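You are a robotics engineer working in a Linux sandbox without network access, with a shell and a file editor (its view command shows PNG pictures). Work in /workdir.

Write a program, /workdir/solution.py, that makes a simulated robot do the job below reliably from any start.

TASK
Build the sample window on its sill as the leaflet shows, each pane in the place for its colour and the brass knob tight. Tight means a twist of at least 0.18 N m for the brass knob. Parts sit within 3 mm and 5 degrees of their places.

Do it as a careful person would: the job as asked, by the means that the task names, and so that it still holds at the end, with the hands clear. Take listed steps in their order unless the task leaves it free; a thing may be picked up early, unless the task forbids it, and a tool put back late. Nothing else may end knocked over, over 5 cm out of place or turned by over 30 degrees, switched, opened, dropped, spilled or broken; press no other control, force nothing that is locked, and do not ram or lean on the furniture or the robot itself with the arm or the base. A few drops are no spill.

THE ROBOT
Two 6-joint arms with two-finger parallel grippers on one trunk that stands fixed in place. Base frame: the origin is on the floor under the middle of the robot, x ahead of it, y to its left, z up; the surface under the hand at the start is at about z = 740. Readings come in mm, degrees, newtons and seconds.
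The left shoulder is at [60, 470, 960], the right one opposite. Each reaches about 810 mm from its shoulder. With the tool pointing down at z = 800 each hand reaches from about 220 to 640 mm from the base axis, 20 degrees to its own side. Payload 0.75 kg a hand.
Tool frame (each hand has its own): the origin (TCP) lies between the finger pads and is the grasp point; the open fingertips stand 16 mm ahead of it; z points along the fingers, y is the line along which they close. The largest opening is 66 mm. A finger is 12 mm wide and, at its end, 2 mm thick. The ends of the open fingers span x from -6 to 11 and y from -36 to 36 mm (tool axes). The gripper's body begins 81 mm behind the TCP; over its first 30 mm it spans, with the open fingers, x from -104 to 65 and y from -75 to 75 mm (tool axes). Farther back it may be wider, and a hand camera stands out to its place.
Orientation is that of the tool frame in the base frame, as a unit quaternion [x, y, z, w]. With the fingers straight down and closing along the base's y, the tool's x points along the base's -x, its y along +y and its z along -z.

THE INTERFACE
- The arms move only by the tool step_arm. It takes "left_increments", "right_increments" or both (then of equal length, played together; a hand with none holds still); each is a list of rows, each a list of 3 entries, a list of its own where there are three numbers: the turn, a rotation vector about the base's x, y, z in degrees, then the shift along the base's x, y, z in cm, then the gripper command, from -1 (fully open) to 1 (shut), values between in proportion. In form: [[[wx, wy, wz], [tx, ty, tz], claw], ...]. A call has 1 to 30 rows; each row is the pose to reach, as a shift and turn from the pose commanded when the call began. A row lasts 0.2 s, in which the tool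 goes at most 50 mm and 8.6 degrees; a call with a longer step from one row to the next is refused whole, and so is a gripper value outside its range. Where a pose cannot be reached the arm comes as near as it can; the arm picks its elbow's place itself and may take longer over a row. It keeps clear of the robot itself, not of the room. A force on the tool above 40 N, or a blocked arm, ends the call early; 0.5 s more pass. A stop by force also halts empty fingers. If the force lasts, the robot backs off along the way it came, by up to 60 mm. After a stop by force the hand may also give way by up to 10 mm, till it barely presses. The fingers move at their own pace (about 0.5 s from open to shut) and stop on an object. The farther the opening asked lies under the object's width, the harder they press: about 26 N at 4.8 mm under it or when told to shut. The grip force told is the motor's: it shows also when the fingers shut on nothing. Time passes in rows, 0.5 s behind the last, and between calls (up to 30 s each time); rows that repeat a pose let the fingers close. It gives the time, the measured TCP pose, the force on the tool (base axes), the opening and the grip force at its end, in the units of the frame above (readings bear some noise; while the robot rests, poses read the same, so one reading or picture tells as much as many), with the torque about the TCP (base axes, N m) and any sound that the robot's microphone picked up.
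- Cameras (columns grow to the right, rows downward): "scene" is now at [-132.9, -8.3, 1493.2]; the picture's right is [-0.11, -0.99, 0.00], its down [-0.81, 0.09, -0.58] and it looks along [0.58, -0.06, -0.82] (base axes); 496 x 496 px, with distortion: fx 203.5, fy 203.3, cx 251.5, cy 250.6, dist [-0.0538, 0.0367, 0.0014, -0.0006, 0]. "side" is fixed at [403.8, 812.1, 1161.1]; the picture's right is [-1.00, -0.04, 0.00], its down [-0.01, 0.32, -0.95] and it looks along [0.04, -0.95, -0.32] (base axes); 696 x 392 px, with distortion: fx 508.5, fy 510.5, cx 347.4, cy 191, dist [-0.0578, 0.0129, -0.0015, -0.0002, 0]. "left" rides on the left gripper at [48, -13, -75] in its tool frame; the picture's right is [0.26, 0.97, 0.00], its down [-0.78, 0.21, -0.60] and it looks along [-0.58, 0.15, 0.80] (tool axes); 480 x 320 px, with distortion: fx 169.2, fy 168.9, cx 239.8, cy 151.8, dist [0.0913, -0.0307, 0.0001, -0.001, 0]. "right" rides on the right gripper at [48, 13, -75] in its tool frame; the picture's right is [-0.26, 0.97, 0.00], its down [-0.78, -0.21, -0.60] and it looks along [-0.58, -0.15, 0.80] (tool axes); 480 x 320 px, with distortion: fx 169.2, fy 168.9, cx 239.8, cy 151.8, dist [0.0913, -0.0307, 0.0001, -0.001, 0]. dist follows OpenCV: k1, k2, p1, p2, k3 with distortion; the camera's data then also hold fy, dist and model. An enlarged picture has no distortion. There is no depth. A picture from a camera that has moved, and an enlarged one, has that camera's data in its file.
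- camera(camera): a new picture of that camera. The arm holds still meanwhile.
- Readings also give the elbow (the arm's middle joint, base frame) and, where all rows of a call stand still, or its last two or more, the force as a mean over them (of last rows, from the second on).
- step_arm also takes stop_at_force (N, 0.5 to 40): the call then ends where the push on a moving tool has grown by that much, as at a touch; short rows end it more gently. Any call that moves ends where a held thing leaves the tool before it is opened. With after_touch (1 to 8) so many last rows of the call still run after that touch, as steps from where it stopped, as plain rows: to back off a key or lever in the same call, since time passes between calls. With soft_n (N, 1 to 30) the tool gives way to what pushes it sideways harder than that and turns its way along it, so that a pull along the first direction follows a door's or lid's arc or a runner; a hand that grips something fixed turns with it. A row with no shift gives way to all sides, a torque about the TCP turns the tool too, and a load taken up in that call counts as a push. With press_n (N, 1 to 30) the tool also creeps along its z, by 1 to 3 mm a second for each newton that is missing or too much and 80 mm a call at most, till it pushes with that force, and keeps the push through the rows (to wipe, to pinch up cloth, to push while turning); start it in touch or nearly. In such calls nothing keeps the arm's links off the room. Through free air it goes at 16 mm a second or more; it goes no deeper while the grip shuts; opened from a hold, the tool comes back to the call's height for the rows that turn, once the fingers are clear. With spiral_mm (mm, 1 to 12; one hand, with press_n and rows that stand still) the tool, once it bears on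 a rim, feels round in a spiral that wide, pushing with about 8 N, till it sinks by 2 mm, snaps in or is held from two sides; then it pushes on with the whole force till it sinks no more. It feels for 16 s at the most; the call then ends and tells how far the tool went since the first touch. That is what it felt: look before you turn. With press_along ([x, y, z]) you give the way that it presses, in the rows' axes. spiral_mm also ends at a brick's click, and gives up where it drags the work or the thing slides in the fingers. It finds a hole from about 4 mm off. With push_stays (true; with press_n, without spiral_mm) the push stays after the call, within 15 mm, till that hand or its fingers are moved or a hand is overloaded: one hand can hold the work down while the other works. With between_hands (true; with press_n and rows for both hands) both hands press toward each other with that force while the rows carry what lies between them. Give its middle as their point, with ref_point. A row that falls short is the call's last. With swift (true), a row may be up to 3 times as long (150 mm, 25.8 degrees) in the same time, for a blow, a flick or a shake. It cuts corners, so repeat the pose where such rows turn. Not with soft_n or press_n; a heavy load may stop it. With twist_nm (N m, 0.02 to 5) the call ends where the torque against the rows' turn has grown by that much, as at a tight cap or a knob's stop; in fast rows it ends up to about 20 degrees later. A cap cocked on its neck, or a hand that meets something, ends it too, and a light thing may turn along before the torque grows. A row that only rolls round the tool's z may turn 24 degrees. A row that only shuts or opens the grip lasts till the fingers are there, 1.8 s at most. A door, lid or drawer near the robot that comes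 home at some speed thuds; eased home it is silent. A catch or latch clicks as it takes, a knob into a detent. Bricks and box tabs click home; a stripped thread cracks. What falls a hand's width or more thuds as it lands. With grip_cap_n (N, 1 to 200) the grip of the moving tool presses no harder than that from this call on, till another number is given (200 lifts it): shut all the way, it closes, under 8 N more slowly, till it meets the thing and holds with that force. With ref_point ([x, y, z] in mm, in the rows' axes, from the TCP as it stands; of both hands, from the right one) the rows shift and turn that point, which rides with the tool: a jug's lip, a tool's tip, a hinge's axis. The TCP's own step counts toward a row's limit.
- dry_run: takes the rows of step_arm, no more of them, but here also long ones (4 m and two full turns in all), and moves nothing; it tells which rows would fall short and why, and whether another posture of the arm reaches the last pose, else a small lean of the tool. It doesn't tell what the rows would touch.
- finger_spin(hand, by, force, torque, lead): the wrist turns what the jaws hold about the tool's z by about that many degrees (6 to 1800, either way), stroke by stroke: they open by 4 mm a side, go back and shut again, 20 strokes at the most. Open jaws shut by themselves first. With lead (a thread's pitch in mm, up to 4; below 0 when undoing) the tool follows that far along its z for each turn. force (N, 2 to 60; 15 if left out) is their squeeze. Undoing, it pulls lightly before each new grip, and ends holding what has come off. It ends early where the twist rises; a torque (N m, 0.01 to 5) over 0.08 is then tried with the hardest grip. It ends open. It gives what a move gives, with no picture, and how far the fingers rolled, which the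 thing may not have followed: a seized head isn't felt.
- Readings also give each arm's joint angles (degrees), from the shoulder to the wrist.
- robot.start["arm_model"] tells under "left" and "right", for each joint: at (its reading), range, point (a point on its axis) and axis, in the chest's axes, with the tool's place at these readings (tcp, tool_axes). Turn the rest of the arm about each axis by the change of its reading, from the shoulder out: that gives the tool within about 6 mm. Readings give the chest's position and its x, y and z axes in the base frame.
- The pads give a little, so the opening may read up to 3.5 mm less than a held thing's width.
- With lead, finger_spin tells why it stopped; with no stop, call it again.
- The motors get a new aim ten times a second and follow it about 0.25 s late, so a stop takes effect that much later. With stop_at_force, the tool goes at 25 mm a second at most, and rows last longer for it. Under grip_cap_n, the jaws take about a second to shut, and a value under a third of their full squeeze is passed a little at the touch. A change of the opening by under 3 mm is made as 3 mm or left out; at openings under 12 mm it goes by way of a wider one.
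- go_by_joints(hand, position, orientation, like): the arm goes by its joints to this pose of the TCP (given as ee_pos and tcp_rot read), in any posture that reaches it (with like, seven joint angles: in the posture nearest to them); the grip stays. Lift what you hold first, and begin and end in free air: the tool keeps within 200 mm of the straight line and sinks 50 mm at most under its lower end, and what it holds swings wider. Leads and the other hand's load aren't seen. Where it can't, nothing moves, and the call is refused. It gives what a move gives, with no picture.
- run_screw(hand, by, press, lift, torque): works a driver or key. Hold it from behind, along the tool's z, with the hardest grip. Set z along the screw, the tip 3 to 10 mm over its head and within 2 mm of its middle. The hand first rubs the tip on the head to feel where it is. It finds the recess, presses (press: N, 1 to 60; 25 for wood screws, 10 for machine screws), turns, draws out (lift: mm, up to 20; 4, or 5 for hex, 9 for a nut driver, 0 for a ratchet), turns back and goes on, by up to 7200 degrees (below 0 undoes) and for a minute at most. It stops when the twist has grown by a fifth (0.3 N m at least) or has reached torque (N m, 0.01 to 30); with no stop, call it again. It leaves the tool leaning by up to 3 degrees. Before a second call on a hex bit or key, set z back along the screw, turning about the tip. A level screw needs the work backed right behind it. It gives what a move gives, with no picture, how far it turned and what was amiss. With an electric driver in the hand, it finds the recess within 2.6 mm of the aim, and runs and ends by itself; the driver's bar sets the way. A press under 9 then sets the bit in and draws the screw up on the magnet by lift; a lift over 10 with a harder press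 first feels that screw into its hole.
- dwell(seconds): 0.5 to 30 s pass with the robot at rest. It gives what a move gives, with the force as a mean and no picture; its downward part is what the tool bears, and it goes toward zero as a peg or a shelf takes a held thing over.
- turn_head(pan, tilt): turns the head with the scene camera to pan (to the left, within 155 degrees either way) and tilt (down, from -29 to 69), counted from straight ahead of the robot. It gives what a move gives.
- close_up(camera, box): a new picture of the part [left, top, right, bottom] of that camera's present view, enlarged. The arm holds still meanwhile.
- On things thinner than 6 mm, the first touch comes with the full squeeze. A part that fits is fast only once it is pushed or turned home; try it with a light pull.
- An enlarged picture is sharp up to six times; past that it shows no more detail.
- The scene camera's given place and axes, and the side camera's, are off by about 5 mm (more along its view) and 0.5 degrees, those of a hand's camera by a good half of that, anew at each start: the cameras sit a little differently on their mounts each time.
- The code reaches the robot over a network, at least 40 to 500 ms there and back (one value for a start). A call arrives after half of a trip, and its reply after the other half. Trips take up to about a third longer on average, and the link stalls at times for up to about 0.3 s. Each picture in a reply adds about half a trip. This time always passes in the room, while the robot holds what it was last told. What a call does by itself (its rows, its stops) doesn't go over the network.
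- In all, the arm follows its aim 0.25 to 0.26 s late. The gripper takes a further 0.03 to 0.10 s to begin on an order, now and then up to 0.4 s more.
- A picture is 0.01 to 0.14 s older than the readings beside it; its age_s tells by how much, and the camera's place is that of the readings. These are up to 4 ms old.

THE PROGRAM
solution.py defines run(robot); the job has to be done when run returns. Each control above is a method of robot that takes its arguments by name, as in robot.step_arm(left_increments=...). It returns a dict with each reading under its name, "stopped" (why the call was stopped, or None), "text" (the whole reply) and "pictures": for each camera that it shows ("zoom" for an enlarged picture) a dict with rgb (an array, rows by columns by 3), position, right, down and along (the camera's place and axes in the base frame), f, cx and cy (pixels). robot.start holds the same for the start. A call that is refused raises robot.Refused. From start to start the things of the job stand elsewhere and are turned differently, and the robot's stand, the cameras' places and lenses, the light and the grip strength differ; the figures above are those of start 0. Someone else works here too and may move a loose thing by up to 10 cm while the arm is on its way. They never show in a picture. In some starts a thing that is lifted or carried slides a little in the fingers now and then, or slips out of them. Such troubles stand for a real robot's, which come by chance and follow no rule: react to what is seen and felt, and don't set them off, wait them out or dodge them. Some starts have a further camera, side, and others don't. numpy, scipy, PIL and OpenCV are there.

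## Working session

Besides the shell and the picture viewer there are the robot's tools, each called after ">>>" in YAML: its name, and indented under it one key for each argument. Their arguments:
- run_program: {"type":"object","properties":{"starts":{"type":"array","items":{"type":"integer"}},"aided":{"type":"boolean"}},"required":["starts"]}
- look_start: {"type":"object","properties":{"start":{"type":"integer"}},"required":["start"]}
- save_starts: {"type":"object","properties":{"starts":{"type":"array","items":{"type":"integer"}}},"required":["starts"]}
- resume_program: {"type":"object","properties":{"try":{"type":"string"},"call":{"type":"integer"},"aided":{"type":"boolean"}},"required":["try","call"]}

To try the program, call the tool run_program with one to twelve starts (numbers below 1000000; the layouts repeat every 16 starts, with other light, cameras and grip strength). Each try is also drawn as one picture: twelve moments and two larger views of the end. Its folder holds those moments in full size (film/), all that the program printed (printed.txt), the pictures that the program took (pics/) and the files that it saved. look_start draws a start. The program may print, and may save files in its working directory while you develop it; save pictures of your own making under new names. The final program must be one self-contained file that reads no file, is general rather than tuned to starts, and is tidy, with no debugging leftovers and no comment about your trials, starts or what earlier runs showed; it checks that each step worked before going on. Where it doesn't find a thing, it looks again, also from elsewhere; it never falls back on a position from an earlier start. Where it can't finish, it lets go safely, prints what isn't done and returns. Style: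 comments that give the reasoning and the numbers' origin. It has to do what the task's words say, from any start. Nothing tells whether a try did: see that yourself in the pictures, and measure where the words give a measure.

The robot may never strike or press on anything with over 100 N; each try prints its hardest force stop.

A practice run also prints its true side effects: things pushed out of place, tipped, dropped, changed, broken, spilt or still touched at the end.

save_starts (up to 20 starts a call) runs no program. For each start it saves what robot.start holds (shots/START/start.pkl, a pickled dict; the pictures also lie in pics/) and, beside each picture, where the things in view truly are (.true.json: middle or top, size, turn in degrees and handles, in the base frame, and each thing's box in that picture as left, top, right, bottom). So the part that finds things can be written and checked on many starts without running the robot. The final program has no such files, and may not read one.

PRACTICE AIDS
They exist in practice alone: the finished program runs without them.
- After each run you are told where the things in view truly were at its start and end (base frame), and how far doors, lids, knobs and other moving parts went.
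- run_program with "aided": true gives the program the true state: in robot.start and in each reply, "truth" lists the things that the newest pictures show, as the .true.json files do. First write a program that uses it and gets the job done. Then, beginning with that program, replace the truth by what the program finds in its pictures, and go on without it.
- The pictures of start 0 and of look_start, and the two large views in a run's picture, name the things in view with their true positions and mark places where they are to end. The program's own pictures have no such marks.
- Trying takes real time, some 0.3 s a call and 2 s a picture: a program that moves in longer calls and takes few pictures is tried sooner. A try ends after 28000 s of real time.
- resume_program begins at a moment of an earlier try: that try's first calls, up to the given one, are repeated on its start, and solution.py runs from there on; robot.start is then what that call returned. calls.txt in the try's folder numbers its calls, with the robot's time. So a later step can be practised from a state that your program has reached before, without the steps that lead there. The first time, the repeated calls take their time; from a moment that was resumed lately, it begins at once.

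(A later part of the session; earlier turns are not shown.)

```bash
cd /workdir && cat src/f_find.py
```

```text
# ---------------------------------------------------------------- finding things

# Each material's colour against the table's, as in OPPONENTS: mean and spread of its lit and of
# its shaded faces, measured in pictures under different lights.
TONES = {'table': [((0, 0, 0), (.12, .015, .012)), ((-.3, .01, 0), (.25, .03, .02))],
         'white': [((.55, .03, .015), (.15, .03, .02)), ((-.05, .06, .01), (.3, .025, .015)),
                   ((.55, -.08, .07), (.15, .05, .04))],  # overexposed under warm light
         'wood': [((-.07, .32, .03), (.15, .04, .02)), ((-.7, .29, .02), (.25, .05, .025))],
         'brass': [((-.1, .35, .125), (.4, .07, .03))], 'red': [((-.4, .45, -.25), (.45, .12, .06))],
         'bronze': [((-.35, .3, .03), (.15, .12, .025))], 'green': [((-.22, .08, .18), (.15, .12, .03))],
         'blue': [((-.15, -.18, -.06), (.13, .1, .03))], 'frosted': [((.33, .025, 0), (.1, .025, .015))],
         'dark': [((-1, .1, .01), (.45, .15, .03))]}
TONES['glass'] = [mode for tint in OPACITY for mode in TONES[tint]]
ANY_TONE = .1  # density of a colour that belongs to none of them (print, glints, edges)
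# Heights of the things' origins over the table as they stand on it.
STANDING = {'leaflet': 0, 'level': 0, 'sill': 30, 'post block': 28, 'pane block': 20, 'rail': 9, 'bar': 8, 'knob': 0}
SLOTS = {'post block': [frame((0, y, 0)) for y in (-70, 0, 70)],
         'pane block': [frame((0, y, 21)) for y in (-75, -25, 25, 75)]}
LOADS = {'post block': ('near stile', 'mullion', 'far stile'), 'pane block': tuple(OPACITY)}
# What is seen of the pane block is mostly its panes, in any order; the posts differ by their pins.
GUISES = {**SHAPES, 'leaflet': [loft([(pm(210), (-96, -95), 0), (pm(210), (73, 74), 245)], 'white')],
          'post block': SHAPES['post block'] + [box(pm(13), pm(12, y), (0, POST), 'white') for y in (-70, 0, 70)],
          'pane block': [box(pm(65), (-100, -75), (-20, 0), 'wood')]
          + [box(pm(55), pm(2.5, y), (0, 57), 'glass') for y in (-75, -25, 25, 75)]
          + [box(pm(5, x), (-75, 100), (-20, 0), 'wood') for x in (-60, 60)]}
MARKS = {**SHAPES, 'stile': SHAPES['stile'][3:4], 'mullion': SHAPES['mullion'][3:4]}
# The sides on which a fallen part may lie, and the turns of it that only its edges tell apart.
FALLS = {'knob': turns('y', 0, 180) + [way @ turn('y', np.pi / 2) for way in ROUND],
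         'bar': turns('x', 0, 90), 'rail': turns('x', 0, 90),
         'stile': turns('y', 90, -90), 'mullion': turns('y', 90, -90), **{tint: turns('x', 90, 45, -45) for tint in OPACITY}}
SPINS = {'stile': turns('z', 0, 90, 180, 270), 'mullion': turns('z', 0, 90), 'rail': turns('x', 0, 180)}


def lying(name, side):
    """The pose in which a part, turned onto this side, lies on z = 0 with its middle over the origin."""
    return frame(-np.r_[apply(side, middle_of(name))[:2], apply(side, corners_of(name))[:, 2].min()]) @ side


class Skin:
    """Points spread evenly over a shape's outer faces, with normals, materials and area each."""

    def __init__(self, solids, count):
        rng, solids = np.random.default_rng(0), [s for s in solids if s.stuff in TONES]
        hulls = [ConvexHull(s.corners) for s in solids]
        triangles = np.vstack([h.points[h.simplices] for h in hulls])
        owners = np.concatenate([[list(TONES).index(s.stuff)] * len(h.simplices) for s, h in zip(solids, hulls)])
        areas = norm(np.cross(triangles[:, 1] - triangles[:, 0], triangles[:, 2] - triangles[:, 0]), 1) / 2
        k = np.searchsorted(np.cumsum(areas), (np.arange(count) + .5) / count * areas.sum())
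        points = (rng.dirichlet(np.ones(3), count)[..., None] * triangles[k]).sum(1)
        normals = np.vstack([h.equations[:, :3] for h in hulls])[k]
        outer = ~np.any([(np.c_[points + .5 * normals, np.ones(count)] @ s.planes.T < 0).all(1) for s in solids], 0)
        self.points, self.normals, self.stuffs, self.area = points[outer], normals[outer], owners[k][outer], areas.sum() / count


class Sight:
    """A picture held against the known scene: how much likelier each pixel is for each material."""

    def __init__(self, world, picture, fine):
        self.picture = picture
        self.shrink = shrink = 1 if fine or picture['f'] < 400 else 2
        self.camera = world.camera(picture['camera'], picture['joints'])[0]
        self.size = np.array(picture['rgb'].shape[1::-1]) // shrink
        small = cv2.resize(picture['rgb'].astype(np.float32), tuple(self.size.tolist()), interpolation=cv2.INTER_AREA)
        self.ways = rays(picture, self.camera, (np.indices(self.size[::-1]).reshape(2, -1).T[:, ::-1] + .5) * shrink - .5)
        scene = world.scene(picture)
        self.depth, piece = cast(scene, self.camera[:3, 3], self.ways)[:2]
        known = np.array([list(TONES).index(s.stuff if s.stuff in TONES else 'dark') for _, _, s in scene] + [-1])[piece]
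        tones = np.log(small.reshape(-1, 3) + 6) @ OPPONENTS
        # The table fills most of where it is expected, so its median gives exposure and cast.
        self.usable = (known == 0).sum() > 300
        tones -= np.median(tones[known == 0], 0) if self.usable else 0
        self.brightness = tones[:, 0]
        densities = [sum(np.exp(-.5 * (((tones - mean) / size) ** 2).sum(1)) / np.prod(size) for mean, size in modes)
                     / len(modes) / (2 * np.pi) ** 1.5 for modes in TONES.values()]
        self.likely = np.log1p(np.array(densities, np.float32) / ANY_TONE)
        self.gain = self.likely - np.where(known < 0, 3, self.likely[known, np.arange(len(known))])
        self.beyond = known < 0

    def index(self, points):
        """The pixel of each point, and whether it shows there: in view and behind nothing known."""
        pixels = np.floor((project(self.picture, self.camera, points) + .5) / self.shrink)
        shown = ((pixels >= 0) & (pixels < self.size)).all(-1)
        index = np.where(shown, pixels[..., 1] * self.size[0] + pixels[..., 0], 0).astype(int)
        return index, shown & (norm(points - self.camera[:3, 3], -1) < self.depth[index] + 12)

    def groove(self, pose):
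        """How much darker a post at this pose is where its groove should be, on top and down the side."""
        facing = apply(inv(pose), self.camera[:3, 3])[0] > 100
        line = np.array([(10, 0, POST)] * 2 + [(13, 0, z) for z in (110, 120, 130, 140) if facing])
        index, shown = self.index(apply(pose, line + np.array([(0, -7.5, 0), (0, 0, 0), (0, 7.5, 0)])[:, None]))
        return ((.5, -1, .5) @ self.brightness[index] - .2) @ shown.all(0)

    def hints(self, stuff, height):
        """Where pixels of this material that nothing known explains meet a level plane."""
        chosen = (self.gain[stuff] > 2) & (self.ways[:, 2] < -.1) & (~self.beyond | (height > TABLE + 100))
        along = (height - self.camera[2, 3]) / self.ways[chosen, 2]
        return (self.camera[:3, 3] + along[:, None] * self.ways[chosen])[along < self.depth[chosen] + 12]


def judge(sights, skin, poses):
    """For a thing at each pose: its gain summed over its solid angle, that angle, and the share shown."""
    if len(poses) > 500:
        return np.hstack([judge(sights, skin, poses[k:k + 500]) for k in range(0, len(poses), 500)])
    axes, sums, views = poses[:, :3, :3].transpose(0, 2, 1), 0, 0
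    points, normals = skin.points @ axes + poses[:, None, :3, 3], skin.normals @ axes
    for sight in sights:
        back = sight.camera[:3, 3] - points
        index, shown = sight.index(points)
        distance = norm(back, 2)
        facing = np.maximum((normals * back).sum(2), 0) / distance * shown
        angle = facing * skin.area / distance ** 2
        sums = sums + np.array([angle * sight.gain[skin.stuffs, index], angle, facing / len(skin.points)])
        views = views + (facing > 0)
    return (sums / np.maximum(views, 1)).sum(2) if sights else np.zeros((3, len(poses)))


def first_of_each(cells):
    return np.sort(np.unique(cells, axis=0, return_index=True)[1])


class Finder:
    """Finds things by the colours that they would give the pictures; the edge fit then refines."""

    def __init__(self, world):
        self.world = world

    def sights(self, pictures, fine=False):
        return [s for s in (Sight(self.world, p, fine) for p in pictures) if s.usable]

    def table(self, pictures):
        """Measures the table top as the largest patch of its colour, and notes spots free on it."""
        cells = np.stack(np.meshgrid(np.arange(170, 1200, 10), np.arange(-900, 901, 10), [TABLE], indexing='ij'), -1)[:, :, 0]
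        bare = np.zeros(cells.shape[:2], bool)
        for sight in self.sights(pictures):
            index, shown = sight.index(cells)
            bare |= shown & (sight.likely[0, index] > 6.5)
        patches = ndimage.label(ndimage.binary_opening(bare, np.ones((3, 3))))[0]
        top = patches == 1 + np.bincount(patches.ravel(), minlength=2)[1:].argmax()
        if top.sum() < 1000:
            raise Setback('the table is not in sight')
        xs, ys = cells[top.sum(1) > 20, 0, 0], cells[0, top.sum(0) > 15, 1]
        self.world.table = box((xs[0], xs[-1]), (ys[0], ys[-1]), (TABLE - 20, TABLE), 'table')
        spots = cells[::3, ::4][ndimage.binary_erosion(top, np.ones((5, 5)))[::3, ::4], :2]
        self.world.free_spots = sorted(spots[norm(spots - (300, 0), 1) < 350], key=lambda p: norm(p - (300, 0)))

    def relief(self):
        """A map, in 2 mm cells, of the height of the table and of what stands on it."""
        heights = np.full((600, 900), TABLE, np.float32)
        names = [n for n, carrier in self.world.carrier.items() if carrier not in SIDES and n != 'leaflet']
        for corners in sorted((apply(pose, s.corners) for _, pose, s in self.world.pieces(names)), key=lambda c: c[:, 2].max()):
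            cells = np.round(corners[:, 1::-1] / 2 + (450, 0)).astype(np.int32)
            cv2.fillConvexPoly(heights, cv2.convexHull(cells), float(corners[:, 2].max()))
        return ndimage.grey_erosion(heights, 3)

    def search(self, name, pictures, rests, guise, ghosts=(), fallen=False):
        """(gain, pose) of an unknown thing for each rest in which something is like it, the best first.

        rests: the ways that it may lie, each within a quarter turn; guise: its (pose, solid) pieces;
        ghosts: poses at which it only seemed to be; fallen: it may lie or lean on other things.
        """
        rng, sights, solids = self.world.rng, self.sights(pictures), [Solid(apply(p, s.corners), s.stuff) for p, s in guise]
        rough, fine, found, table = Skin(solids, 150), Skin(solids, 700), [], self.world.table
        stuff, relief = np.bincount(rough.stuffs).argmax(), self.relief()
        outline = np.vstack([rough.points] + [s.corners for s in solids])

        def poses(states, rest):
            """A state is a place on the table, a yaw, and two angles of lean."""
            out = np.tile(np.eye(4), (len(states), 1, 1))
            out[:, :3, :3] = Rotation.from_euler('ZYX', states[:, 2:]).as_matrix()
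            out[:, :2, 3], out[:, 2, 3] = states[:, :2], TABLE
            out = out @ rest
            if fallen:
                points = outline @ out[:, :3, :3].transpose(0, 2, 1) + out[:, None, :3, 3]
                cells = np.clip(points[..., :2] / 2 + (.5, 450.5), 0, np.subtract(relief.shape, 1)).astype(int)
                out[:, 2, 3] += (relief[cells[..., 0], cells[..., 1]] - points[..., 2]).max(1)
            return out

        # The leaflet's white margin would pass for a bar, so the obstacles' feet are shunned as well.
        shunned = [(pose, s.half[:2] + 35 * (not fallen)) for _, pose, s in self.world.pieces(OBSTACLES & set(self.world.carrier))]
        shunned += [(pose, 40) for pose in ghosts]

        def allowed(states):
            places = np.c_[states[:, :2], np.full(len(states), TABLE)]
            good = (np.abs(places - table.middle)[:, :2] < table.half[:2] + 5).all(1)
            for pose, half in shunned:
                good &= (np.abs(apply(inv(pose), places)[:, :2]) > half).any(1)
            return states[good]

        for rest in rests:
            points = apply(rest, rough.points[rough.stuffs == stuff])
            length, height = np.ptp(points, axis=0).max(), TABLE + points[:, 2].mean()
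            hints = np.vstack([np.zeros((0, 3))] + [s.hints(stuff, height + up) for s in sights for up in (0, 25)[:1 + fallen]])
            hints = rng.permutation(allowed(hints[:, :2]))
            hints = hints[first_of_each(hints // (length / 20 + 3))][:500]
            if not len(hints):
                continue
            turning, leaning = name != 'knob', fallen and name != 'knob'  # its colours show only a blob
            wobble = np.r_[1, 1, max(.6 * DEG, 2 / length) * np.array([turning, leaning, leaning])]
            states = np.array([(*p, yaw * DEG, 0, 0) for p in hints for yaw in (range(-85, 90, 10) if turning else [0])])
            for size in np.repeat((12, 8, 5, 3, 2, 1.5, 1, 0), 1 + 2 * leaning):
                states = states[np.argsort(-judge(sights, rough if size > 4 else fine, poses(states, rest))[0])]
                best = states[first_of_each(states / (1, 1, DEG, DEG, DEG) // (2 * size + .1))[:30]]
                states = allowed(np.vstack([best, np.repeat(best, 10, 0) + rng.normal(size=(10 * len(best), 5)) * size * wobble]))
            gain, angle, share = judge(sights, fine, poses(best[:1], rest))[:, 0]
            print('   search', name, round(gain / (angle + 1e-9), 1), round(share, 2))
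            # Things in plain view gain 3 to 6 a pixel, and show a quarter of their skin.
            if gain > 1.8 * angle and share > .08:
                found.append((gain, poses(best[:1], rest)[0]))
        return sorted(found, key=lambda f: -f[0])

    def find(self, names, pictures):
        """Enters in the estimate those of these unknown things that the pictures show standing.

        The one that explains most goes first, so that no small thing is seen in a large one.
        """
        gains, ghosts = {name: np.inf for name in names if PARTS[name] in STANDING}, {name: [] for name in names}
        while gains:
            name = max(gains, key=gains.get)
            # Half a turn changes no thing's look, so its own y is taken to point away from the robot.
            rests = [frame((0, 0, STANDING[PARTS[name]])) @ turn('z', -np.pi / 2)]
            found = self.search(name, pictures, rests, [(np.eye(4), s) for s in GUISES[PARTS[name]]], ghosts[name])
            gains[name], pose = found[0] if found else (0, None)
            if pose is None or gains[name] == max(gains.values()):
                ghosts[name].append(pose)
                if pose is None or self.enter(name, pose, pictures) or len(ghosts[name]) > 2:
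                    del gains[name]

    def lock_on(self, hand, looks):
        """Fits an arm's errors, still degrees wide, to its first looks (lists of pictures).

        The fingers are fitted to all looks at once, as a dark background misleads in a single one.
        The first look may lock on wrong edges too. Then under 0.55 of all edges match, else over
        0.6, so the fit is begun from each look in turn.
        """
        world, now, results = self.world, self.world.joints[hand], []
        print('   fingers', world.absorb(sum(looks, []), [hand]), world.errors[hand, 'tool'])
        before = world.snapshot()
        for first in range(len(looks)):
            world.restore(before)
            shares = []
            for pictures in looks[first:] + looks[:first]:
                world.moved(hand, pictures[0]['joints'][hand])
                seen = world.absorb(pictures, set(world.carrier) - OBSTACLES).values()
                shares.append(sum(count * share for count, share in seen) / max(1, sum(count for count, _ in seen)))
            world.moved(hand, now)
            results.append((np.mean(shares), world.snapshot()))
            print('   lock', hand, np.array(shares))
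            if min(shares) > .58 and np.mean(shares) > .67:
                break
        world.restore(max(results, key=lambda r: r[0])[1])

    def reconsider(self, name, pictures, guesses, favour=1.1):
        """Tries other poses of a part against pictures, and enters the best unless the present one is.

        A guess is the arguments of World.put. Gives the winner's edge points and share matched.
        """
        world, before, results = self.world, self.world.snapshot(), []
        for guess in [None] * (name in world.carrier) + guesses:
            if guess:
                world.put(name, *guess)
            count, share = world.absorb(pictures).get(name, (0, 0))
            merit = np.sqrt(count) * (share - SEEN - .05) * (1 if guess else favour)
            results.append((merit, count, share, guess and (guess[0], world.relative[name], *guess[2:])))
            world.restore(before)
        print('   reconsider', name, ' '.join('%.1f(%d %.2f)' % r[:3] for r in results))
        _, count, share, guess = max(results, key=lambda r: r[0], default=(0, 0, 0, None))
        if guess:
            world.put(name, *guess)
        return count, share

    def lies(self, name, pictures):
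        """Guesses at a fallen part: on each of its sides, where its colours fit best."""
        world, before, kind = self.world, self.world.snapshot(), PARTS[name]
        if name in world.carrier:
            world.forget(name)
        found = self.search(name, pictures, [lying(name, side) for side in FALLS[kind]],
                            [(np.eye(4), s) for s in SHAPES[kind]], fallen=True)
        world.restore(before)
        return [(None, pose @ spin, spread(2.5, 3), frame(middle_of(name)))
                for gain, pose in found if gain > .7 * found[0][0] for spin in SPINS.get(kind, [np.eye(4)])]

    def recover(self, names, pictures):
        """Enters those of these lost things that the pictures show, however they lie."""
        self.find([name for name in names if PARTS[name] not in FALLS], pictures)
        for name in names:
            if name not in self.world.carrier and PARTS[name] in FALLS:
                if self.reconsider(name, pictures, self.lies(name, pictures))[1] > SEEN:
                    self.world.unsure.add(name)
                    self.world.absorb(pictures)
                elif name in self.world.carrier:
                    self.world.forget(name)

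    def stayed(self, name, pictures):
        """Fits the estimate to pictures, and tells whether a thing on the table is where it was.

        Its colours may show it elsewhere; then the place where more of its edges match is kept.
        """
        world, was = self.world, self.world.pose(name)
        if name in world.unsure and any(p['camera'] in SIDES for p in pictures):
            world.unsure.remove(name)
            self.reconsider(name, pictures, self.lies(name, pictures), 1)
        before, here = world.snapshot(), world.pose(name)
        count, share = world.absorb(pictures).get(name, (0, 0))
        kept = world.snapshot()
        guise = [(inv(world.pose(name)) @ pose, s) for _, pose, s in world.pieces([name, *world.load_of(name)])]
        world.forget(name)
        found = self.search(name, pictures, [frame((0, 0, here[2, 3] - TABLE), here[:3, :3])], guise)
        if not found and count > 10 and share < .45:
            if name == 'sill' or name in LOADS:  # too large to be lost, so merely hidden
                world.restore(before)
            return False
        for _, pose in found:
            world.restore(before)
            self.stand(name, pose)
            if world.absorb(pictures).get(name, (0, 0))[1] > max(share + .06, .45):
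                print('   MOVED', name, share, gap(was, world.pose(name)) / spread(1, 1))
                kept = world.snapshot()
        world.restore(kept)
        return norm(gap(was, world.pose(name)) / spread(8, 10 if name == 'knob' else 6)) < 1

    def stand(self, name, pose):
        """Enters a thing as lying on the table, which leaves only its place and yaw in doubt."""
        self.world.put(name, None, pose, np.full(6, 1e-3))
        self.world.loosen(name, spread((4, 4, .4), (.15, .15, 3)), frame(axes=pose[:3, :3].T))

    def enter(self, name, pose, pictures):
        """Fits a found thing's edges, or, if they are not there, drops it again and gives False."""
        world, before = self.world, self.world.snapshot()
        self.stand(name, pose)
        if name in LOADS:
            self.load(name, pictures)
        elif name in OBSTACLES:
            world.absorb(pictures, [name])
        elif world.absorb(pictures).get(name, (0, 0))[1] < (.4 if name == 'knob' else .55):
            print('   dropped', name)
            world.restore(before)
        return name in world.carrier

    def load(self, block, pictures):
        """Tells which part stands in which of a block's slots, and which way the stiles' grooves face."""
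        world, names, slots, sights = self.world, LOADS[block], SLOTS[block], self.sights(pictures, True)
        gains = np.array([judge(sights, Skin(MARKS[PARTS[n]], 500), world.pose(block) @ np.array(slots))[0] for n in names])
        order = max(itertools.permutations(range(len(slots))), key=lambda o: gains[range(len(names)), o].sum())
        for name, k in zip(names, order):
            world.put(name, block, slots[k], spread((.6, .6, .3), (.7, .7, 1)))
        world.absorb(pictures)
        sights = self.sights(pictures, True)
        for name in set(names) & set(STILES):
            print('   groove',np.array([sum(s.groove(world.pose(name) @ way) for s in sights) for way in turns('z', 0, 180)]))
            way = max(turns('z', 0, 180), key=lambda way: sum(s.groove(world.pose(name) @ way) for s in sights))
            world.put(name, block, world.relative[name] @ way, spread((.6, .6, .3), (.7, .7, 1)))
```

```bash
cd /workdir && cat src/g_plan.py
```

```text
# ---------------------------------------------------------------- planning

PAD = 8       # the pads bear on a part this far ahead of the tool's origin
TIP = 16      # and the fingers end this far ahead of it
LEEWAY = 8    # room between each open finger and the part as the hand comes
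LET_GO = 4    # the same as it leaves
BACK = 45     # length of the straight way in and out, and of the lift off a support
NEAR = 14     # fine moves begin this far off a guide or a block
# A part is first brought here from its guides' mouth: over the stud, which stands 30 over the
# posts, and toward the robot, where the reach is easier.
HOVER = (0, -20, 38)
PARKED = {hand: pointing((340, 450 * side, 1100), -55 * DEG * side, 30 * DEG) for hand, side in SIDES.items()}


class Grip:
    """A way to hold a part: the tool's pose in the part's frame, and the width between the pads.

    like: the grip that it amounts to, if the part is round or is turned square by the pads.
    """

    def __init__(self, pose, width, like=None):
        self.pose, self.width, self.like = pose, width, like or self


def grips_round(points, closings, step=10):
    """Grips at these points for each (heading of the closing line, width), from all round."""
    return [Grip(backed(frame(point) @ turn('z', heading + flip) @ turn('y', np.pi - lean), PAD), width)
            for point in points for heading, width in closings for flip in (0, np.pi)
            for lean in np.radians(np.arange(-180, 180, step))]


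POST_GRIPS = grips_round([(0, 0, z) for z in (35, 60, 85, 110, 132)], [(0, 24), (np.pi / 2, 26)])
PANE_GRIPS = grips_round([(x, 0, z) for x in (-42, -21, 0, 21, 42) for z in (-28, 0, 28)
                          if z or abs(x) > 40], [(0, 5)])
KNOB_GRIPS = [Grip(backed(frame((0, 0, z)) @ turn('y', np.pi - lean * DEG), PAD), 27.4)
              for z in (16, 20) for lean in range(-180, 180, 5)]
TURNING_GRIPS = [g for g in KNOB_GRIPS[:72] if g.pose[2, 2] < -.45]


def side_grips(xs, width):
    """Grips across the height of a bar or rail, for when it has fallen on its side."""
    return [Grip(turn('x', np.pi / 2) @ g.pose, width) for g in grips_round([(x, 0, z) for x in xs for z in pm(4)], [(0, width)], 15)]


GRIPS = {'stile': POST_GRIPS, 'mullion': POST_GRIPS, **{tint: PANE_GRIPS for tint in OPACITY},
         'bar': grips_round([(x, 0, z) for x in (-34, -17, 0, 17, 34) for z in (-6, 8)], [(0, 20)], 5) + side_grips((-34, 0, 34), 16),
         'rail': grips_round([(x, 0, z) for x in range(-100, 101, 20) for z in pm(4)], [(0, 28)]) + side_grips((-60, 0, 60), 18),
         'knob': KNOB_GRIPS + [Grip(way @ g.pose, g.width, g) for g in KNOB_GRIPS for way in ROUND[1:]]}
# Where a part may change hands: over the table's near edge, upright or turned any way.
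MEETINGS = np.array([frame(place, axes) for place in ((330, 0, 1000), (400, 0, 1030), (310, 70, 1010), (310, -70, 1010))
                     for axes in [way[:3, :3] for way in ROUND] + list(Rotation.random(500, 0).as_matrix())])


def part_boxes(name):
    """Boxes round a part in its own frame."""
    if name == 'leaflet':
        return Boxes.of([(frame((0, -10, 122)) @ turn('x', -35 * DEG), box(pm(215), pm(12), pm(155), 'white'))])
    if name == 'level':  # its ends are seen poorly
        return Boxes.of([(np.eye(4), box(pm(260), pm(17), (0, 57), 'red'))])
    return Boxes.of((np.eye(4), s) for s in SHAPES[PARTS[name]])


def hopeless(hand, poses):
    """A quick test for tool poses that lie beyond a joint's end by more than the arm's errors."""
    return joint_room(inverse(hand, np.array(poses))).min() < -6 * DEG


def awkward(tool):
    """Whether the fingers point upward, or one of them is under the other."""
    return tool[2, 2] > .1 or abs(tool[2, 1]) > .8


class Seat:
    """A place in the window: its pose, and how a part goes down into it.

    entry: height over the place at which the part meets its guides; leading: the points that
    meet them; play: how far off these may be; most_fall: greatest height from which the guides
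    bring the part home by themselves; bite: how deep it has to be to be surely in them;
    stops: heights on the way down at which it is checked.
    """

    def __init__(self, sill, relative, entry, leading, play, most_fall=0, bite=3.5, stops=()):
        self.relative, self.pose, self.play = relative, sill @ relative, np.array(play)
        self.entry, self.leading, self.most_fall, self.bite = entry, np.array(leading, float), most_fall, bite
        self.hover, self.stops = frame(sill[:3, :3] @ HOVER) @ raised(self.pose, entry), (entry - 12, *stops)


# Heights over the sill's top, stacked from its groove's floor, 72 mm panes and the bar's web.
LOWER_PANE = 32
BAR = LOWER_PANE + 36 + 4.5
UPPER_PANE = BAR + 4.5 + 36
RAIL_TOP = POST + 18
THREAD = 6  # set on the stud, the knob rests this far over the rail: six turns of 1 mm
LEFT_BAY, RIGHT_BAY = -PITCH / 2, PITCH / 2
WINDOW = Boxes.of([(np.eye(4), box(pm(155), pm(25), (0, RAIL_TOP + 15), 'white'))])

# The leaflet's steps 2 to 7: what goes where (x and z on the sill; x runs to the robot's right).
STEPS = [(('mullion',), 0, 0), (STILES, -PITCH, 0), (STILES, PITCH, 0),
         (('bronze',), RIGHT_BAY, LOWER_PANE), (('frosted',), LEFT_BAY, LOWER_PANE),
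         (BARS, LEFT_BAY, BAR), (BARS, RIGHT_BAY, BAR),
         (('green',), RIGHT_BAY, UPPER_PANE), (('blue',), LEFT_BAY, UPPER_PANE),
         (('rail',), 0, POST + 9),
         (('knob',), 0, RAIL_TOP + THREAD)]


def seats_for(sill, name, x, z):
    """The seats at this place in the sill's frame, one for each way round that the part fits."""
    kind, place = PARTS[name], frame((x, 0, z))
    both = place, place @ turn('z', np.pi)
    if kind in ('stile', 'mullion'):
        return [Seat(sill, p, TENON, [(0, 0, -TENON)], (.8, .8)) for p in ([both[x > 0]] if x else both)]
    if kind == 'knob':
        return [Seat(sill, place @ way, STUD - 18 - THREAD, [(0, 0, 0)], (.6, .6)) for way in ROUND]
    if kind == 'rail':  # it meets the stud first, and the stiles' dowels 16 mm lower
        return [Seat(sill, p, STUD, [(k, 0, -9) for k in (-PITCH, 0, PITCH)], (.6, .6), stops=[DOWEL - 7]) for p in both]
    # A bar may be let go once its tongues are in the grooves; a pane has to be in by over half.
    half, guided, bite = (8, 8, 6) if kind == 'bar' else (36, 40, 3.5)
    entry = POST - z + half
    return [Seat(sill, p, entry, [(k, 0, -half) for k in pm(55)], (.8, .5), entry - guided, bite) for p in both]


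class Planner:
    """Chooses grips, hand-overs, pushes and paths that are in reach and clear of all that is known."""
    BODY = {hand: Boxes.of((np.eye(4), s) for s in HAND_BODY + [LENS_BOX[hand]]) for hand in SIDES}
    DECK = Boxes.of([(np.eye(4), DECK)])
    LINKS = {k: Boxes.of([(np.eye(4), s)]) for k, s in ARM_LINKS.items()}

    def __init__(self, world):
        self.world, self.finger_boxes, self.usable = world, {}, {}
        self.dare = 0    # margins (mm, degrees) that are given up where nothing else goes
        self.tried = []  # (hand, tool pose) used in this step; after a setback others are preferred

    def fingers(self, opening):
        opening = round(min(opening, FULL_OPENING))
        if opening not in self.finger_boxes:
            self.finger_boxes[opening] = Boxes.of(fingers(np.eye(4), opening, FINGER_BLOCKS))
        return self.finger_boxes[opening]

    def hand(self, hand, opening):
        return self.BODY[hand] + self.fingers(opening)

    def arm(self, hand, q, tip):
        """The arm's boxes at these readings; tip: the boxes that ride with the tool."""
        frames = self.world.bent_chain(hand, q)[0]
        return sum((link.at(frames[k]) for k, link in self.LINKS.items()), tip.at(frames[6]))

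    def loaded(self, hand):
        """The hand as it is, with what it holds."""
        boxes, name = self.hand(hand, self.world.opening[hand]), self.world.held(hand)
        return boxes + part_boxes(name).at(self.world.relative[name]) if name else boxes

    def room(self, *without):
        """Boxes of the furniture and of the parts that no hand holds."""
        names = [n for n, carrier in self.world.carrier.items() if n not in without and carrier not in SIDES]
        return sum((part_boxes(n).at(self.world.pose(n)) for n in names),
                   Boxes.of((np.eye(4), s) for s in (TABLE_TOP, DECK)))

    def strain(self, hand, poses, easy=25):
        """A cost for coming within easy degrees of a joint's end at these tool poses; None beyond."""
        if hopeless(hand, poses):
            return None
        readings = [self.world.readings_for(hand, pose) for pose in poses]
        least = min(map(joint_room, readings)) / DEG
        if least < 4 - self.dare:
            return None
        # The robot refuses poses that, as read, bring the hand within some 15 mm of its deck.
        if any(self.BODY[hand].at(forward(hand, q)).clearance(self.DECK, 20) < 18 - self.dare for q in readings):
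            return None
        return 1.5 * max(0, 1 - least / easy) ** 2

    def grudge(self, hand, tool):
        return sum(3 * np.exp(-norm(gap(pose, tool) / spread(30, 30)) ** 2) for its, pose in self.tried if its == hand)

    def clear(self, hand, pose, opening, room, body=6, tips=1.5):
        """Whether the hand is clear at a pose; the fingers may come closer than the rest."""
        if self.fingers(opening).at(pose).clearance(room, tips) < tips - self.dare:
            return False
        forearm = self.LINKS[2].at(chain(hand, inverse(hand, pose))[2])
        return (self.BODY[hand].at(pose) + forearm).clearance(room, body) >= body

    def grips(self, name):
        """The part's grips at which it is clear of the gripper's body, for each hand."""
        kind = PARTS[name]
        if kind not in self.usable:
            boxes = part_boxes(name)
            self.usable[kind] = [(hand, g) for hand in SIDES for g in GRIPS[kind]
                                 if self.BODY[hand].at(g.pose).clearance(boxes, 5) >= 5]
        return self.usable[kind]

    def burden(self, name, grip, pose):
        """A cost for a part that hangs off to one side of the pads, a leaning tool and a shallow hold."""
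        tool = pose @ grip.pose
        lever = apply(pose, middle_of(name)) - apply(tool, (0, 0, PAD))
        depth = apply(pose, corners_of(name))[:, 2].max() - apply(tool, (0, 0, TIP))[2]
        lean = np.arccos(np.clip(-tool[2, 2], -1, 1))
        return (norm(lever[:2]) / 35) ** 2 + (lean / (65 * DEG)) ** 2 + max(0, 35 - depth) / 70

    def pick_cost(self, name, hand, grip, pose, room):
        tool = pose @ grip.pose
        ways = [tool, backed(tool, BACK / 2), backed(tool, BACK), raised(tool, BACK / 2), raised(tool, BACK)]
        if awkward(tool) or hopeless(hand, ways):
            return None
        if not all(self.clear(hand, p, grip.width + 2 * LEEWAY, room) for p in ways):
            return None
        strain = self.strain(hand, ways[::2])
        return None if strain is None else strain + self.burden(name, grip, pose) + self.grudge(hand, tool)

    def place_cost(self, name, hand, grip, seat, room):
        """Cost of seating a part with this grip, and the height from which it is left to slide."""
        tool = seat.pose @ grip.pose
        if awkward(tool) or hopeless(hand, [seat.hover @ grip.pose, raised(tool, seat.entry + NEAR)]):
            return None
        opening, fall, most = grip.width + 2 * LET_GO, np.inf, seat.most_fall + 5 * self.dare * (name in OPACITY)
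        heights = np.r_[np.arange(seat.entry + NEAR, most, -15), np.arange(most, 0, -2), 0]
        q = inverse(hand, raised(tool, heights[0]))
        bend = inv(self.world.bent_chain(hand, q)[0][6]) @ forward(hand, q)
        for height in heights:
            pose = raised(tool, height)
            if (joint_room(inverse(hand, pose @ bend)) < (6 - self.dare) * DEG or not self.clear(hand, pose, opening, room, 5)
                    or self.fingers(grip.width - 1).at(pose).clearance(room) < 2.5 - self.dare / 2):
                break
            fall = height
        if fall > most:
            return None
        ways = [backed(raised(tool, fall), d) for d in (0, BACK / 2, BACK)] + [seat.hover @ grip.pose]
        # Fine moves go astray near a stretched elbow or a straight wrist, so the entry needs more room.
        strains = self.strain(hand, ways), self.strain(hand, [raised(tool, seat.entry)], 45)
        if None in strains or not all(self.clear(hand, p, opening, room, 5) for p in ways):
            return None
        camera = inv(raised(tool, seat.entry) @ self.world.mount[hand])
        seen = apply(camera, apply(raised(seat.pose, seat.entry), seat.leading))
        hidden = np.mean((np.abs(seen[:, :2]) > seen[:, 2:] * (1.3, .85)).any(1))
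        cost = strains[0] + 2 * strains[1] + 2 * self.burden(name, grip, seat.pose) + self.grudge(hand, tool)
        return cost + hidden + fall / 15, fall

    def fall(self, hand, name, seat):
        """The height at which the part, as it is held now, has to be let go."""
        grip = Grip(inv(self.world.relative[name]), self.world.opening[hand] + 1)
        for self.dare in range(self.dare, 5, 2):
            found = self.place_cost(name, hand, grip, seat, self.room(name))
            if found:
                return found[1]
        raise Setback(f'the {name} cannot be seated as it is held')

    def picks(self, name, pose, room):
        """(cost, hand, grip) of the ways to take a part that lies at this pose, the best first."""
        for grips in self.grips(name), self.askew(name, pose, room):
            costs = [(cost, hand, g) for hand, g in grips if (cost := self.pick_cost(name, hand, g, pose, room)) is not None]
            if costs:
                return sorted(((cost + abs(g.width - g.like.width) / 8, hand, g) for cost, hand, g in costs), key=lambda c: c[0])
        return []

    def askew(self, name, pose, room):
        """Grips that come at a bar or rail off square, rolled or skewed, for where no other reaches."""
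        if PARTS[name] in ('bar', 'rail'):
            skews = [('x', -12), ('x', 12)] + [('z', angle) for angle in (-15, 15, -30, 30, -45, 45)]
            for (axis, angle), (hand, grip) in itertools.product(skews, self.grips(name)):
                point, angle = frame(apply(grip.pose, (0, 0, PAD))), angle * DEG
                spin = point @ turn(axis, angle) @ inv(point)
                if not awkward(pose @ grip.pose) and part_boxes(name).at(raised(pose @ spin, 6)).clearance(room, 2) >= 2:
                    yield hand, Grip(spin @ grip.pose, grip.width / np.cos(angle) + 16 * np.tan(abs(angle)), grip)  # pads: 16 mm

    def places(self, name, seats, among):
        """(cost, hand, grip, seat, fall) of the ways to seat a part, the best first."""
        room = self.room(name)
        costs = ((self.place_cost(name, hand, g, seat, room), hand, g, seat) for hand, g in among for seat in seats)
        return sorted(((c[0], hand, g, seat, c[1]) for c, hand, g, seat in costs if c), key=lambda c: c[0])

    def handover(self, name, starts, places, limit=np.inf):
        """The cheapest route under limit on which the part changes hands in the air, or None."""
        poses, room, eases = MEETINGS @ frame(-middle_of(name)), self.room(name), {}

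        def ease(hand, grip):
            """Per meeting: degrees of room in the joints, less some for a tilted or levering load."""
            if (hand, grip) not in eases:
                tools = poses @ grip.pose
                least = np.minimum(*(joint_room(inverse(hand, backed(tools, d))) for d in (0, BACK))) / DEG
                lever = norm((tools @ (0, 0, PAD, 1) - MEETINGS[:, :, 3])[:, :2], 1)
                eases[hand, grip] = np.where(least > 12, np.minimum(least, 35) - lever / 4 + 5 * (poses[:, 2, 2] - 1), -np.inf)
            return eases[hand, grip]

        pairs = ((a[0] + b[0] + 2, *a[1:], *b[1:3]) for a in starts for b in places if a[1] != b[1])
        for cost, giver, first, taker, taken in sorted((p for p in pairs if p[0] < limit), key=lambda p: p[0]):
            given = first.like
            if norm((given.pose - taken.pose) @ (0, 0, PAD, 1)) < 35 or norm((given.pose - taken.pose) @ (0, 0, -100, 1)) < 130:
                continue
            both = np.minimum(ease(giver, given), ease(taker, taken))
            giving, taking = self.hand(giver, given.width + 2 * LET_GO), self.hand(taker, taken.width + 2 * LEEWAY)
            if both.max() < 5 or any(giving.at(backed(given.pose, out)).clearance(taking.at(backed(taken.pose, back)), 12) < 12
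                                     for out, back in ((0, 0), (0, BACK / 2), (BACK / 2, 0), (0, BACK), (BACK, 0))):
                continue
            for k in np.argsort(-both)[:min(8, (both >= 5).sum())]:
                tools = [(hand, backed(poses[k] @ g.pose, d)) for hand, g in ((giver, given), (taker, taken)) for d in (0, BACK)]
                arms = [self.arm(hand, inverse(hand, tool), self.BODY[hand]) for hand, tool in tools[::2]]
                if (arms[0].clearance(arms[1], 20) >= 20 and part_boxes(name).at(poses[k]).clearance(room, 20) >= 20
                        and all(self.clear(hand, tool, FULL_OPENING, room, 20, 20) for hand, tool in tools)):
                    return cost, giver, first, ('pass', poses[k], taken)
        return None

    def relay(self, name, starts, places):
        """A first hand-over to any grip from which a second one leads to the seat, or None."""
        holder = starts[0][1]
        middles = [(norm(apply(g.pose, (0, 0, PAD)) - middle_of(name)) / 35, hand, g) for hand, g in self.grips(name)
                   if hand != holder and g.like is g]
        for middle in sorted(middles, key=lambda m: m[0]):
            if (first := self.handover(name, starts[:1], [middle])) and self.handover(name, [middle], places):
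                return first
        return None

    def spots(self, name, room, side=np.eye(4)):
        """Poses on the table, the handiest first, in which a part has 20 mm of room all round."""
        boxes, corners, table = part_boxes(name).at(side), apply(side, corners_of(name)), self.world.table
        wide = Boxes(boxes.middle, boxes.axes, boxes.half + (20, 20, 0) @ np.abs(boxes.axes))
        for spot, way in itertools.product(self.world.free_spots, ROUND[::2]):
            pose = frame((*spot, TABLE - corners[:, 2].min())) @ way
            over = np.abs(apply(pose, corners) - table.middle)[:, :2] - table.half[:2]
            if over.max() < 10 and wide.at(raised(pose, 3)).clearance(room, 2) >= 2:
                yield pose @ side

    def stopover(self, name, starts, places, room, limit=np.inf, side=np.eye(4)):
        """The cheapest route under limit on which the part is laid on a free spot and taken anew."""
        best = None
        for tried, pose in enumerate(self.spots(name, room, side)):
            if not starts or not places or starts[0][0] + places[0][0] + 3 >= limit or best and tried > 150:
                break
            puts = ((cost + more, hand, g) for cost, hand, g in starts[:15]
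                    if (more := self.pick_cost(name, hand, g.like, pose, room)) is not None)
            gets = (cost + more for cost, hand, g, _, _ in places[:15] for spun in ROUND[::2 if name == 'knob' else 24]
                    if (more := self.pick_cost(name, hand, g, pose @ spun, room)) is not None)
            put = next(puts, None)
            cost = put[0] + next(gets, np.inf) + 3 if put else np.inf
            if cost < limit:
                limit, best = cost, (cost, *put[1:], ('rest', pose))
        return best

    def rest(self, hand):
        """A pose on a free spot in which the hand can lay down what it holds, or None."""
        name, room = self.world.held(hand), self.room()
        grip = self.starts(name, room)[0][2]
        sides = [np.eye(4)] if PARTS[name] in STANDING else turns('x', 90, -90) + turns('y', 90, -90)
        return next((pose for side in sides for pose in self.spots(name, room, side)
                     if self.pick_cost(name, hand, grip, pose, room) is not None), None)

    def starts(self, name, room):
        """The ways to take a part, or the grip in which it is held already."""
        holder = self.world.carrier[name]
        if holder not in SIDES:
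            return self.picks(name, self.world.pose(name), room)
        return [(0, holder, Grip(inv(self.world.relative[name]), self.world.opening[holder] + 1))]

    def route(self, name, seats):
        """How a part gets to its seat: cost, first hand and grip, and what that hand then does.

        A hand-over costs as much as a slide of 30 mm, a stop on the table half as much again.
        """
        room = self.room(name)
        starts = self.starts(name, room)
        places = self.places(name, seats, [(hand, g) for hand, g in self.grips(name) if g.like is g]) if starts else []
        direct = self.places(name, seats, [starts[0][1:]]) if self.world.carrier[name] in SIDES else places
        first = {(hand, g.like): (cost, g) for cost, hand, g in starts[::-1]}
        best = min(((first[hand, g][0] + cost, hand, first[hand, g][1], ('seat', seat, fall))
                    for cost, hand, g, seat, fall in direct if (hand, g) in first), key=lambda r: r[0], default=(np.inf,))
        best = self.handover(name, starts, places, best[0]) or best
        if PARTS[name] in ('bar', 'rail', 'knob'):
            best = self.stopover(name, starts, places, room, best[0]) or best
        if name == 'knob' and len(best) == 1:  # from upside down it is righted by way of its side
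            return next(filter(None, (self.stopover(name, starts, places, room, side=s) for s in turns('y', 90, -90))), None)
        return best if len(best) > 1 else self.relay(name, starts, places) if places else None

    def fetch(self, name, seats):
        """A route to a free spot for a part that the built window would hide or cut off, else None."""
        room, sill = self.room(name), self.world.pose('sill')
        later = room + WINDOW.at(sill)
        along, behind, _ = apply(inv(sill), self.world.pose(name)[:3, 3])
        lying = self.world.carrier[name] not in SIDES
        if lying and not (behind > 0 and abs(along) < 200) and self.picks(name, self.world.pose(name), later):
            return None
        places = self.places(name, seats, [(hand, g) for hand, g in self.grips(name) if g.like is g])
        starts = self.starts(name, room)
        return self.stopover(name, starts, places, later) or not lying and self.stopover(name, starts, places, room)

    def pull(self, block):
        """How to draw a block nearer if a part in it is out of reach: handle, hand, grip and shift.

        The handle is its nearest part; pulled by that, the block follows like a trailer.
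        """
        world, here = self.world, self.world.pose(block)
        load = sorted(world.load_of(block), key=lambda n: world.relative[n][1, 3])
        bare, rest = self.room(*PARTS), self.room(block, *load)

        def easy(shift, most):
            picks = (self.picks(name, frame(shift) @ world.pose(name), bare) for name in load[::-1])
            return all(p and p[0][0] < most for p in picks)

        if len(load) < 2 or easy(np.zeros(3), 2.5):
            return None
        boxes = sum((part_boxes(n).at(world.relative[n]) for n in load), part_boxes(block))
        handles = self.picks(load[0], world.pose(load[0]), self.room(load[0]))
        for length, angle in itertools.product(range(20, 130, 10), (0, -15, 15, -30, 30)):
            shift = (here @ turn('z', angle * DEG))[:3, 1] * -length
            if all(boxes.at(raised(frame(k * shift) @ here, 9)).clearance(rest, 8) >= 8 for k in (.5, 1)) and easy(shift, 1.2):
                for _, hand, grip in handles:
                    if self.pick_cost(load[0], hand, grip, frame(shift) @ world.pose(load[0]), rest) is not None:
                        return load[0], hand, grip, shift
        return None

    def push(self, block, shift):
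        """Hand and tool pose at which both open fingertips touch the side that faces away from shift."""
        here, half, room = self.world.pose(block), SHAPES[block][0].half, self.room(block)
        inward = max((here[:3, k] * sign for k in (0, 1) for sign in (1, -1)), key=lambda way: way @ shift)
        tip = (here[:3, 3] - inward * (np.abs(inward @ here[:3, :3]) @ half + 3)) * (1, 1, 0) + (0, 0, TABLE + 11)
        options = []
        for hand, tilt, roll in itertools.product(SIDES, (5, 15, 25, 35, 45, 55), (0, np.pi)):
            tool = backed(pointing(tip, np.arctan2(inward[1], inward[0]), tilt * DEG) @ turn('z', roll), TIP)
            ends = [frame(-NEAR * unit(shift)) @ tool, frame(shift) @ tool]
            ways = [backed(end, d) for end in ends for d in (0, BACK)]
            strain = self.strain(hand, ways)
            if strain is not None and all(self.clear(hand, p, FULL_OPENING, room, 10) for p in ways):
                options.append((strain + tilt / 100, hand, tool))
        return min(options, key=lambda o: o[0])[1:] if options else None

    def strokes(self, knob):
        """The best way to turn the knob on its stud: hand, grip, first and last heading; or None.

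        The stud is mostly out of reach from straight above, so the leaning tool swings round it.
        """
        room, found = self.room('knob'), []
        for hand, grip in itertools.product(SIDES, TURNING_GRIPS):
            run, last = [], None
            for heading in np.radians(np.arange(360, -365, -5)):
                tool = frame(knob) @ turn('z', heading) @ grip.pose
                q = inverse(hand, tool)
                fine = (joint_room(q) > 8 * DEG and q[2] > 36 * DEG and joint_room(inverse(hand, backed(tool, BACK))) > 4 * DEG
                        and self.clear(hand, tool, grip.width + 2 * LEEWAY, room, 6, 3))
                if not fine or run and np.abs(q - last).max() > 20 * DEG:
                    if len(run) > 4:
                        found.append((hand, grip, run[0], run[-1]))
                    run = []
                if fine:
                    run, last = run + [heading], q
        return max(found, key=lambda s: s[2] - s[3], default=None)

    def path(self, hand, target):
        """Joint readings through which the hand gets to a pose with its load, or None."""
        world, other = self.world, OTHER[hand]
        start, goal, tip = world.joints[hand], world.readings_for(hand, target), self.loaded(hand)
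        if joint_room(goal) < 0:
            return None
        room = self.room() + self.DECK.at(frame((8, 0, 8))) + self.arm(other, world.joints[other], self.loaded(other))
        ends = [(world.pose(hand)[:3, 3], self.arm(hand, start, tip).clearance(room)),
                (target[:3, 3], self.arm(hand, goal, tip).clearance(room))]

        def free(a, b):
            # Soft joints stray up to 15 mm on the way; near an end, its own room must do.
            for q in np.linspace(a, b, int(np.abs(b - a).max() / (1.5 * DEG)) + 3)[1:]:
                place = forward(hand, q)[:3, 3]
                needed = min(18, *(clear - 1 + max(0, norm(place - end) - 20) / 6 for end, clear in ends))
                if self.arm(hand, q, tip).clearance(room, needed) < needed:
                    return False
            return True

        def aside(q, scale):
            pose = forward(hand, q)
            shift = scale * (world.rng.normal(size=3) * 50 + (-20, 20 * SIDES[hand], 70))
            return inverse(hand, frame(shift) @ backed(pose, scale * world.rng.uniform(0, 60)))

        if free(start, goal):
            return [goal]
        for scale in np.linspace(.3, 2.5, 120):
            a, b = aside(start, scale), aside(goal, scale)
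            if min(joint_room(a), joint_room(b)) > 3 * DEG and free(start, a) and free(goal, b) and free(a, b):
                return [b, goal] if free(start, b) else [a, goal] if free(a, goal) else [a, b, goal]
        return None
```

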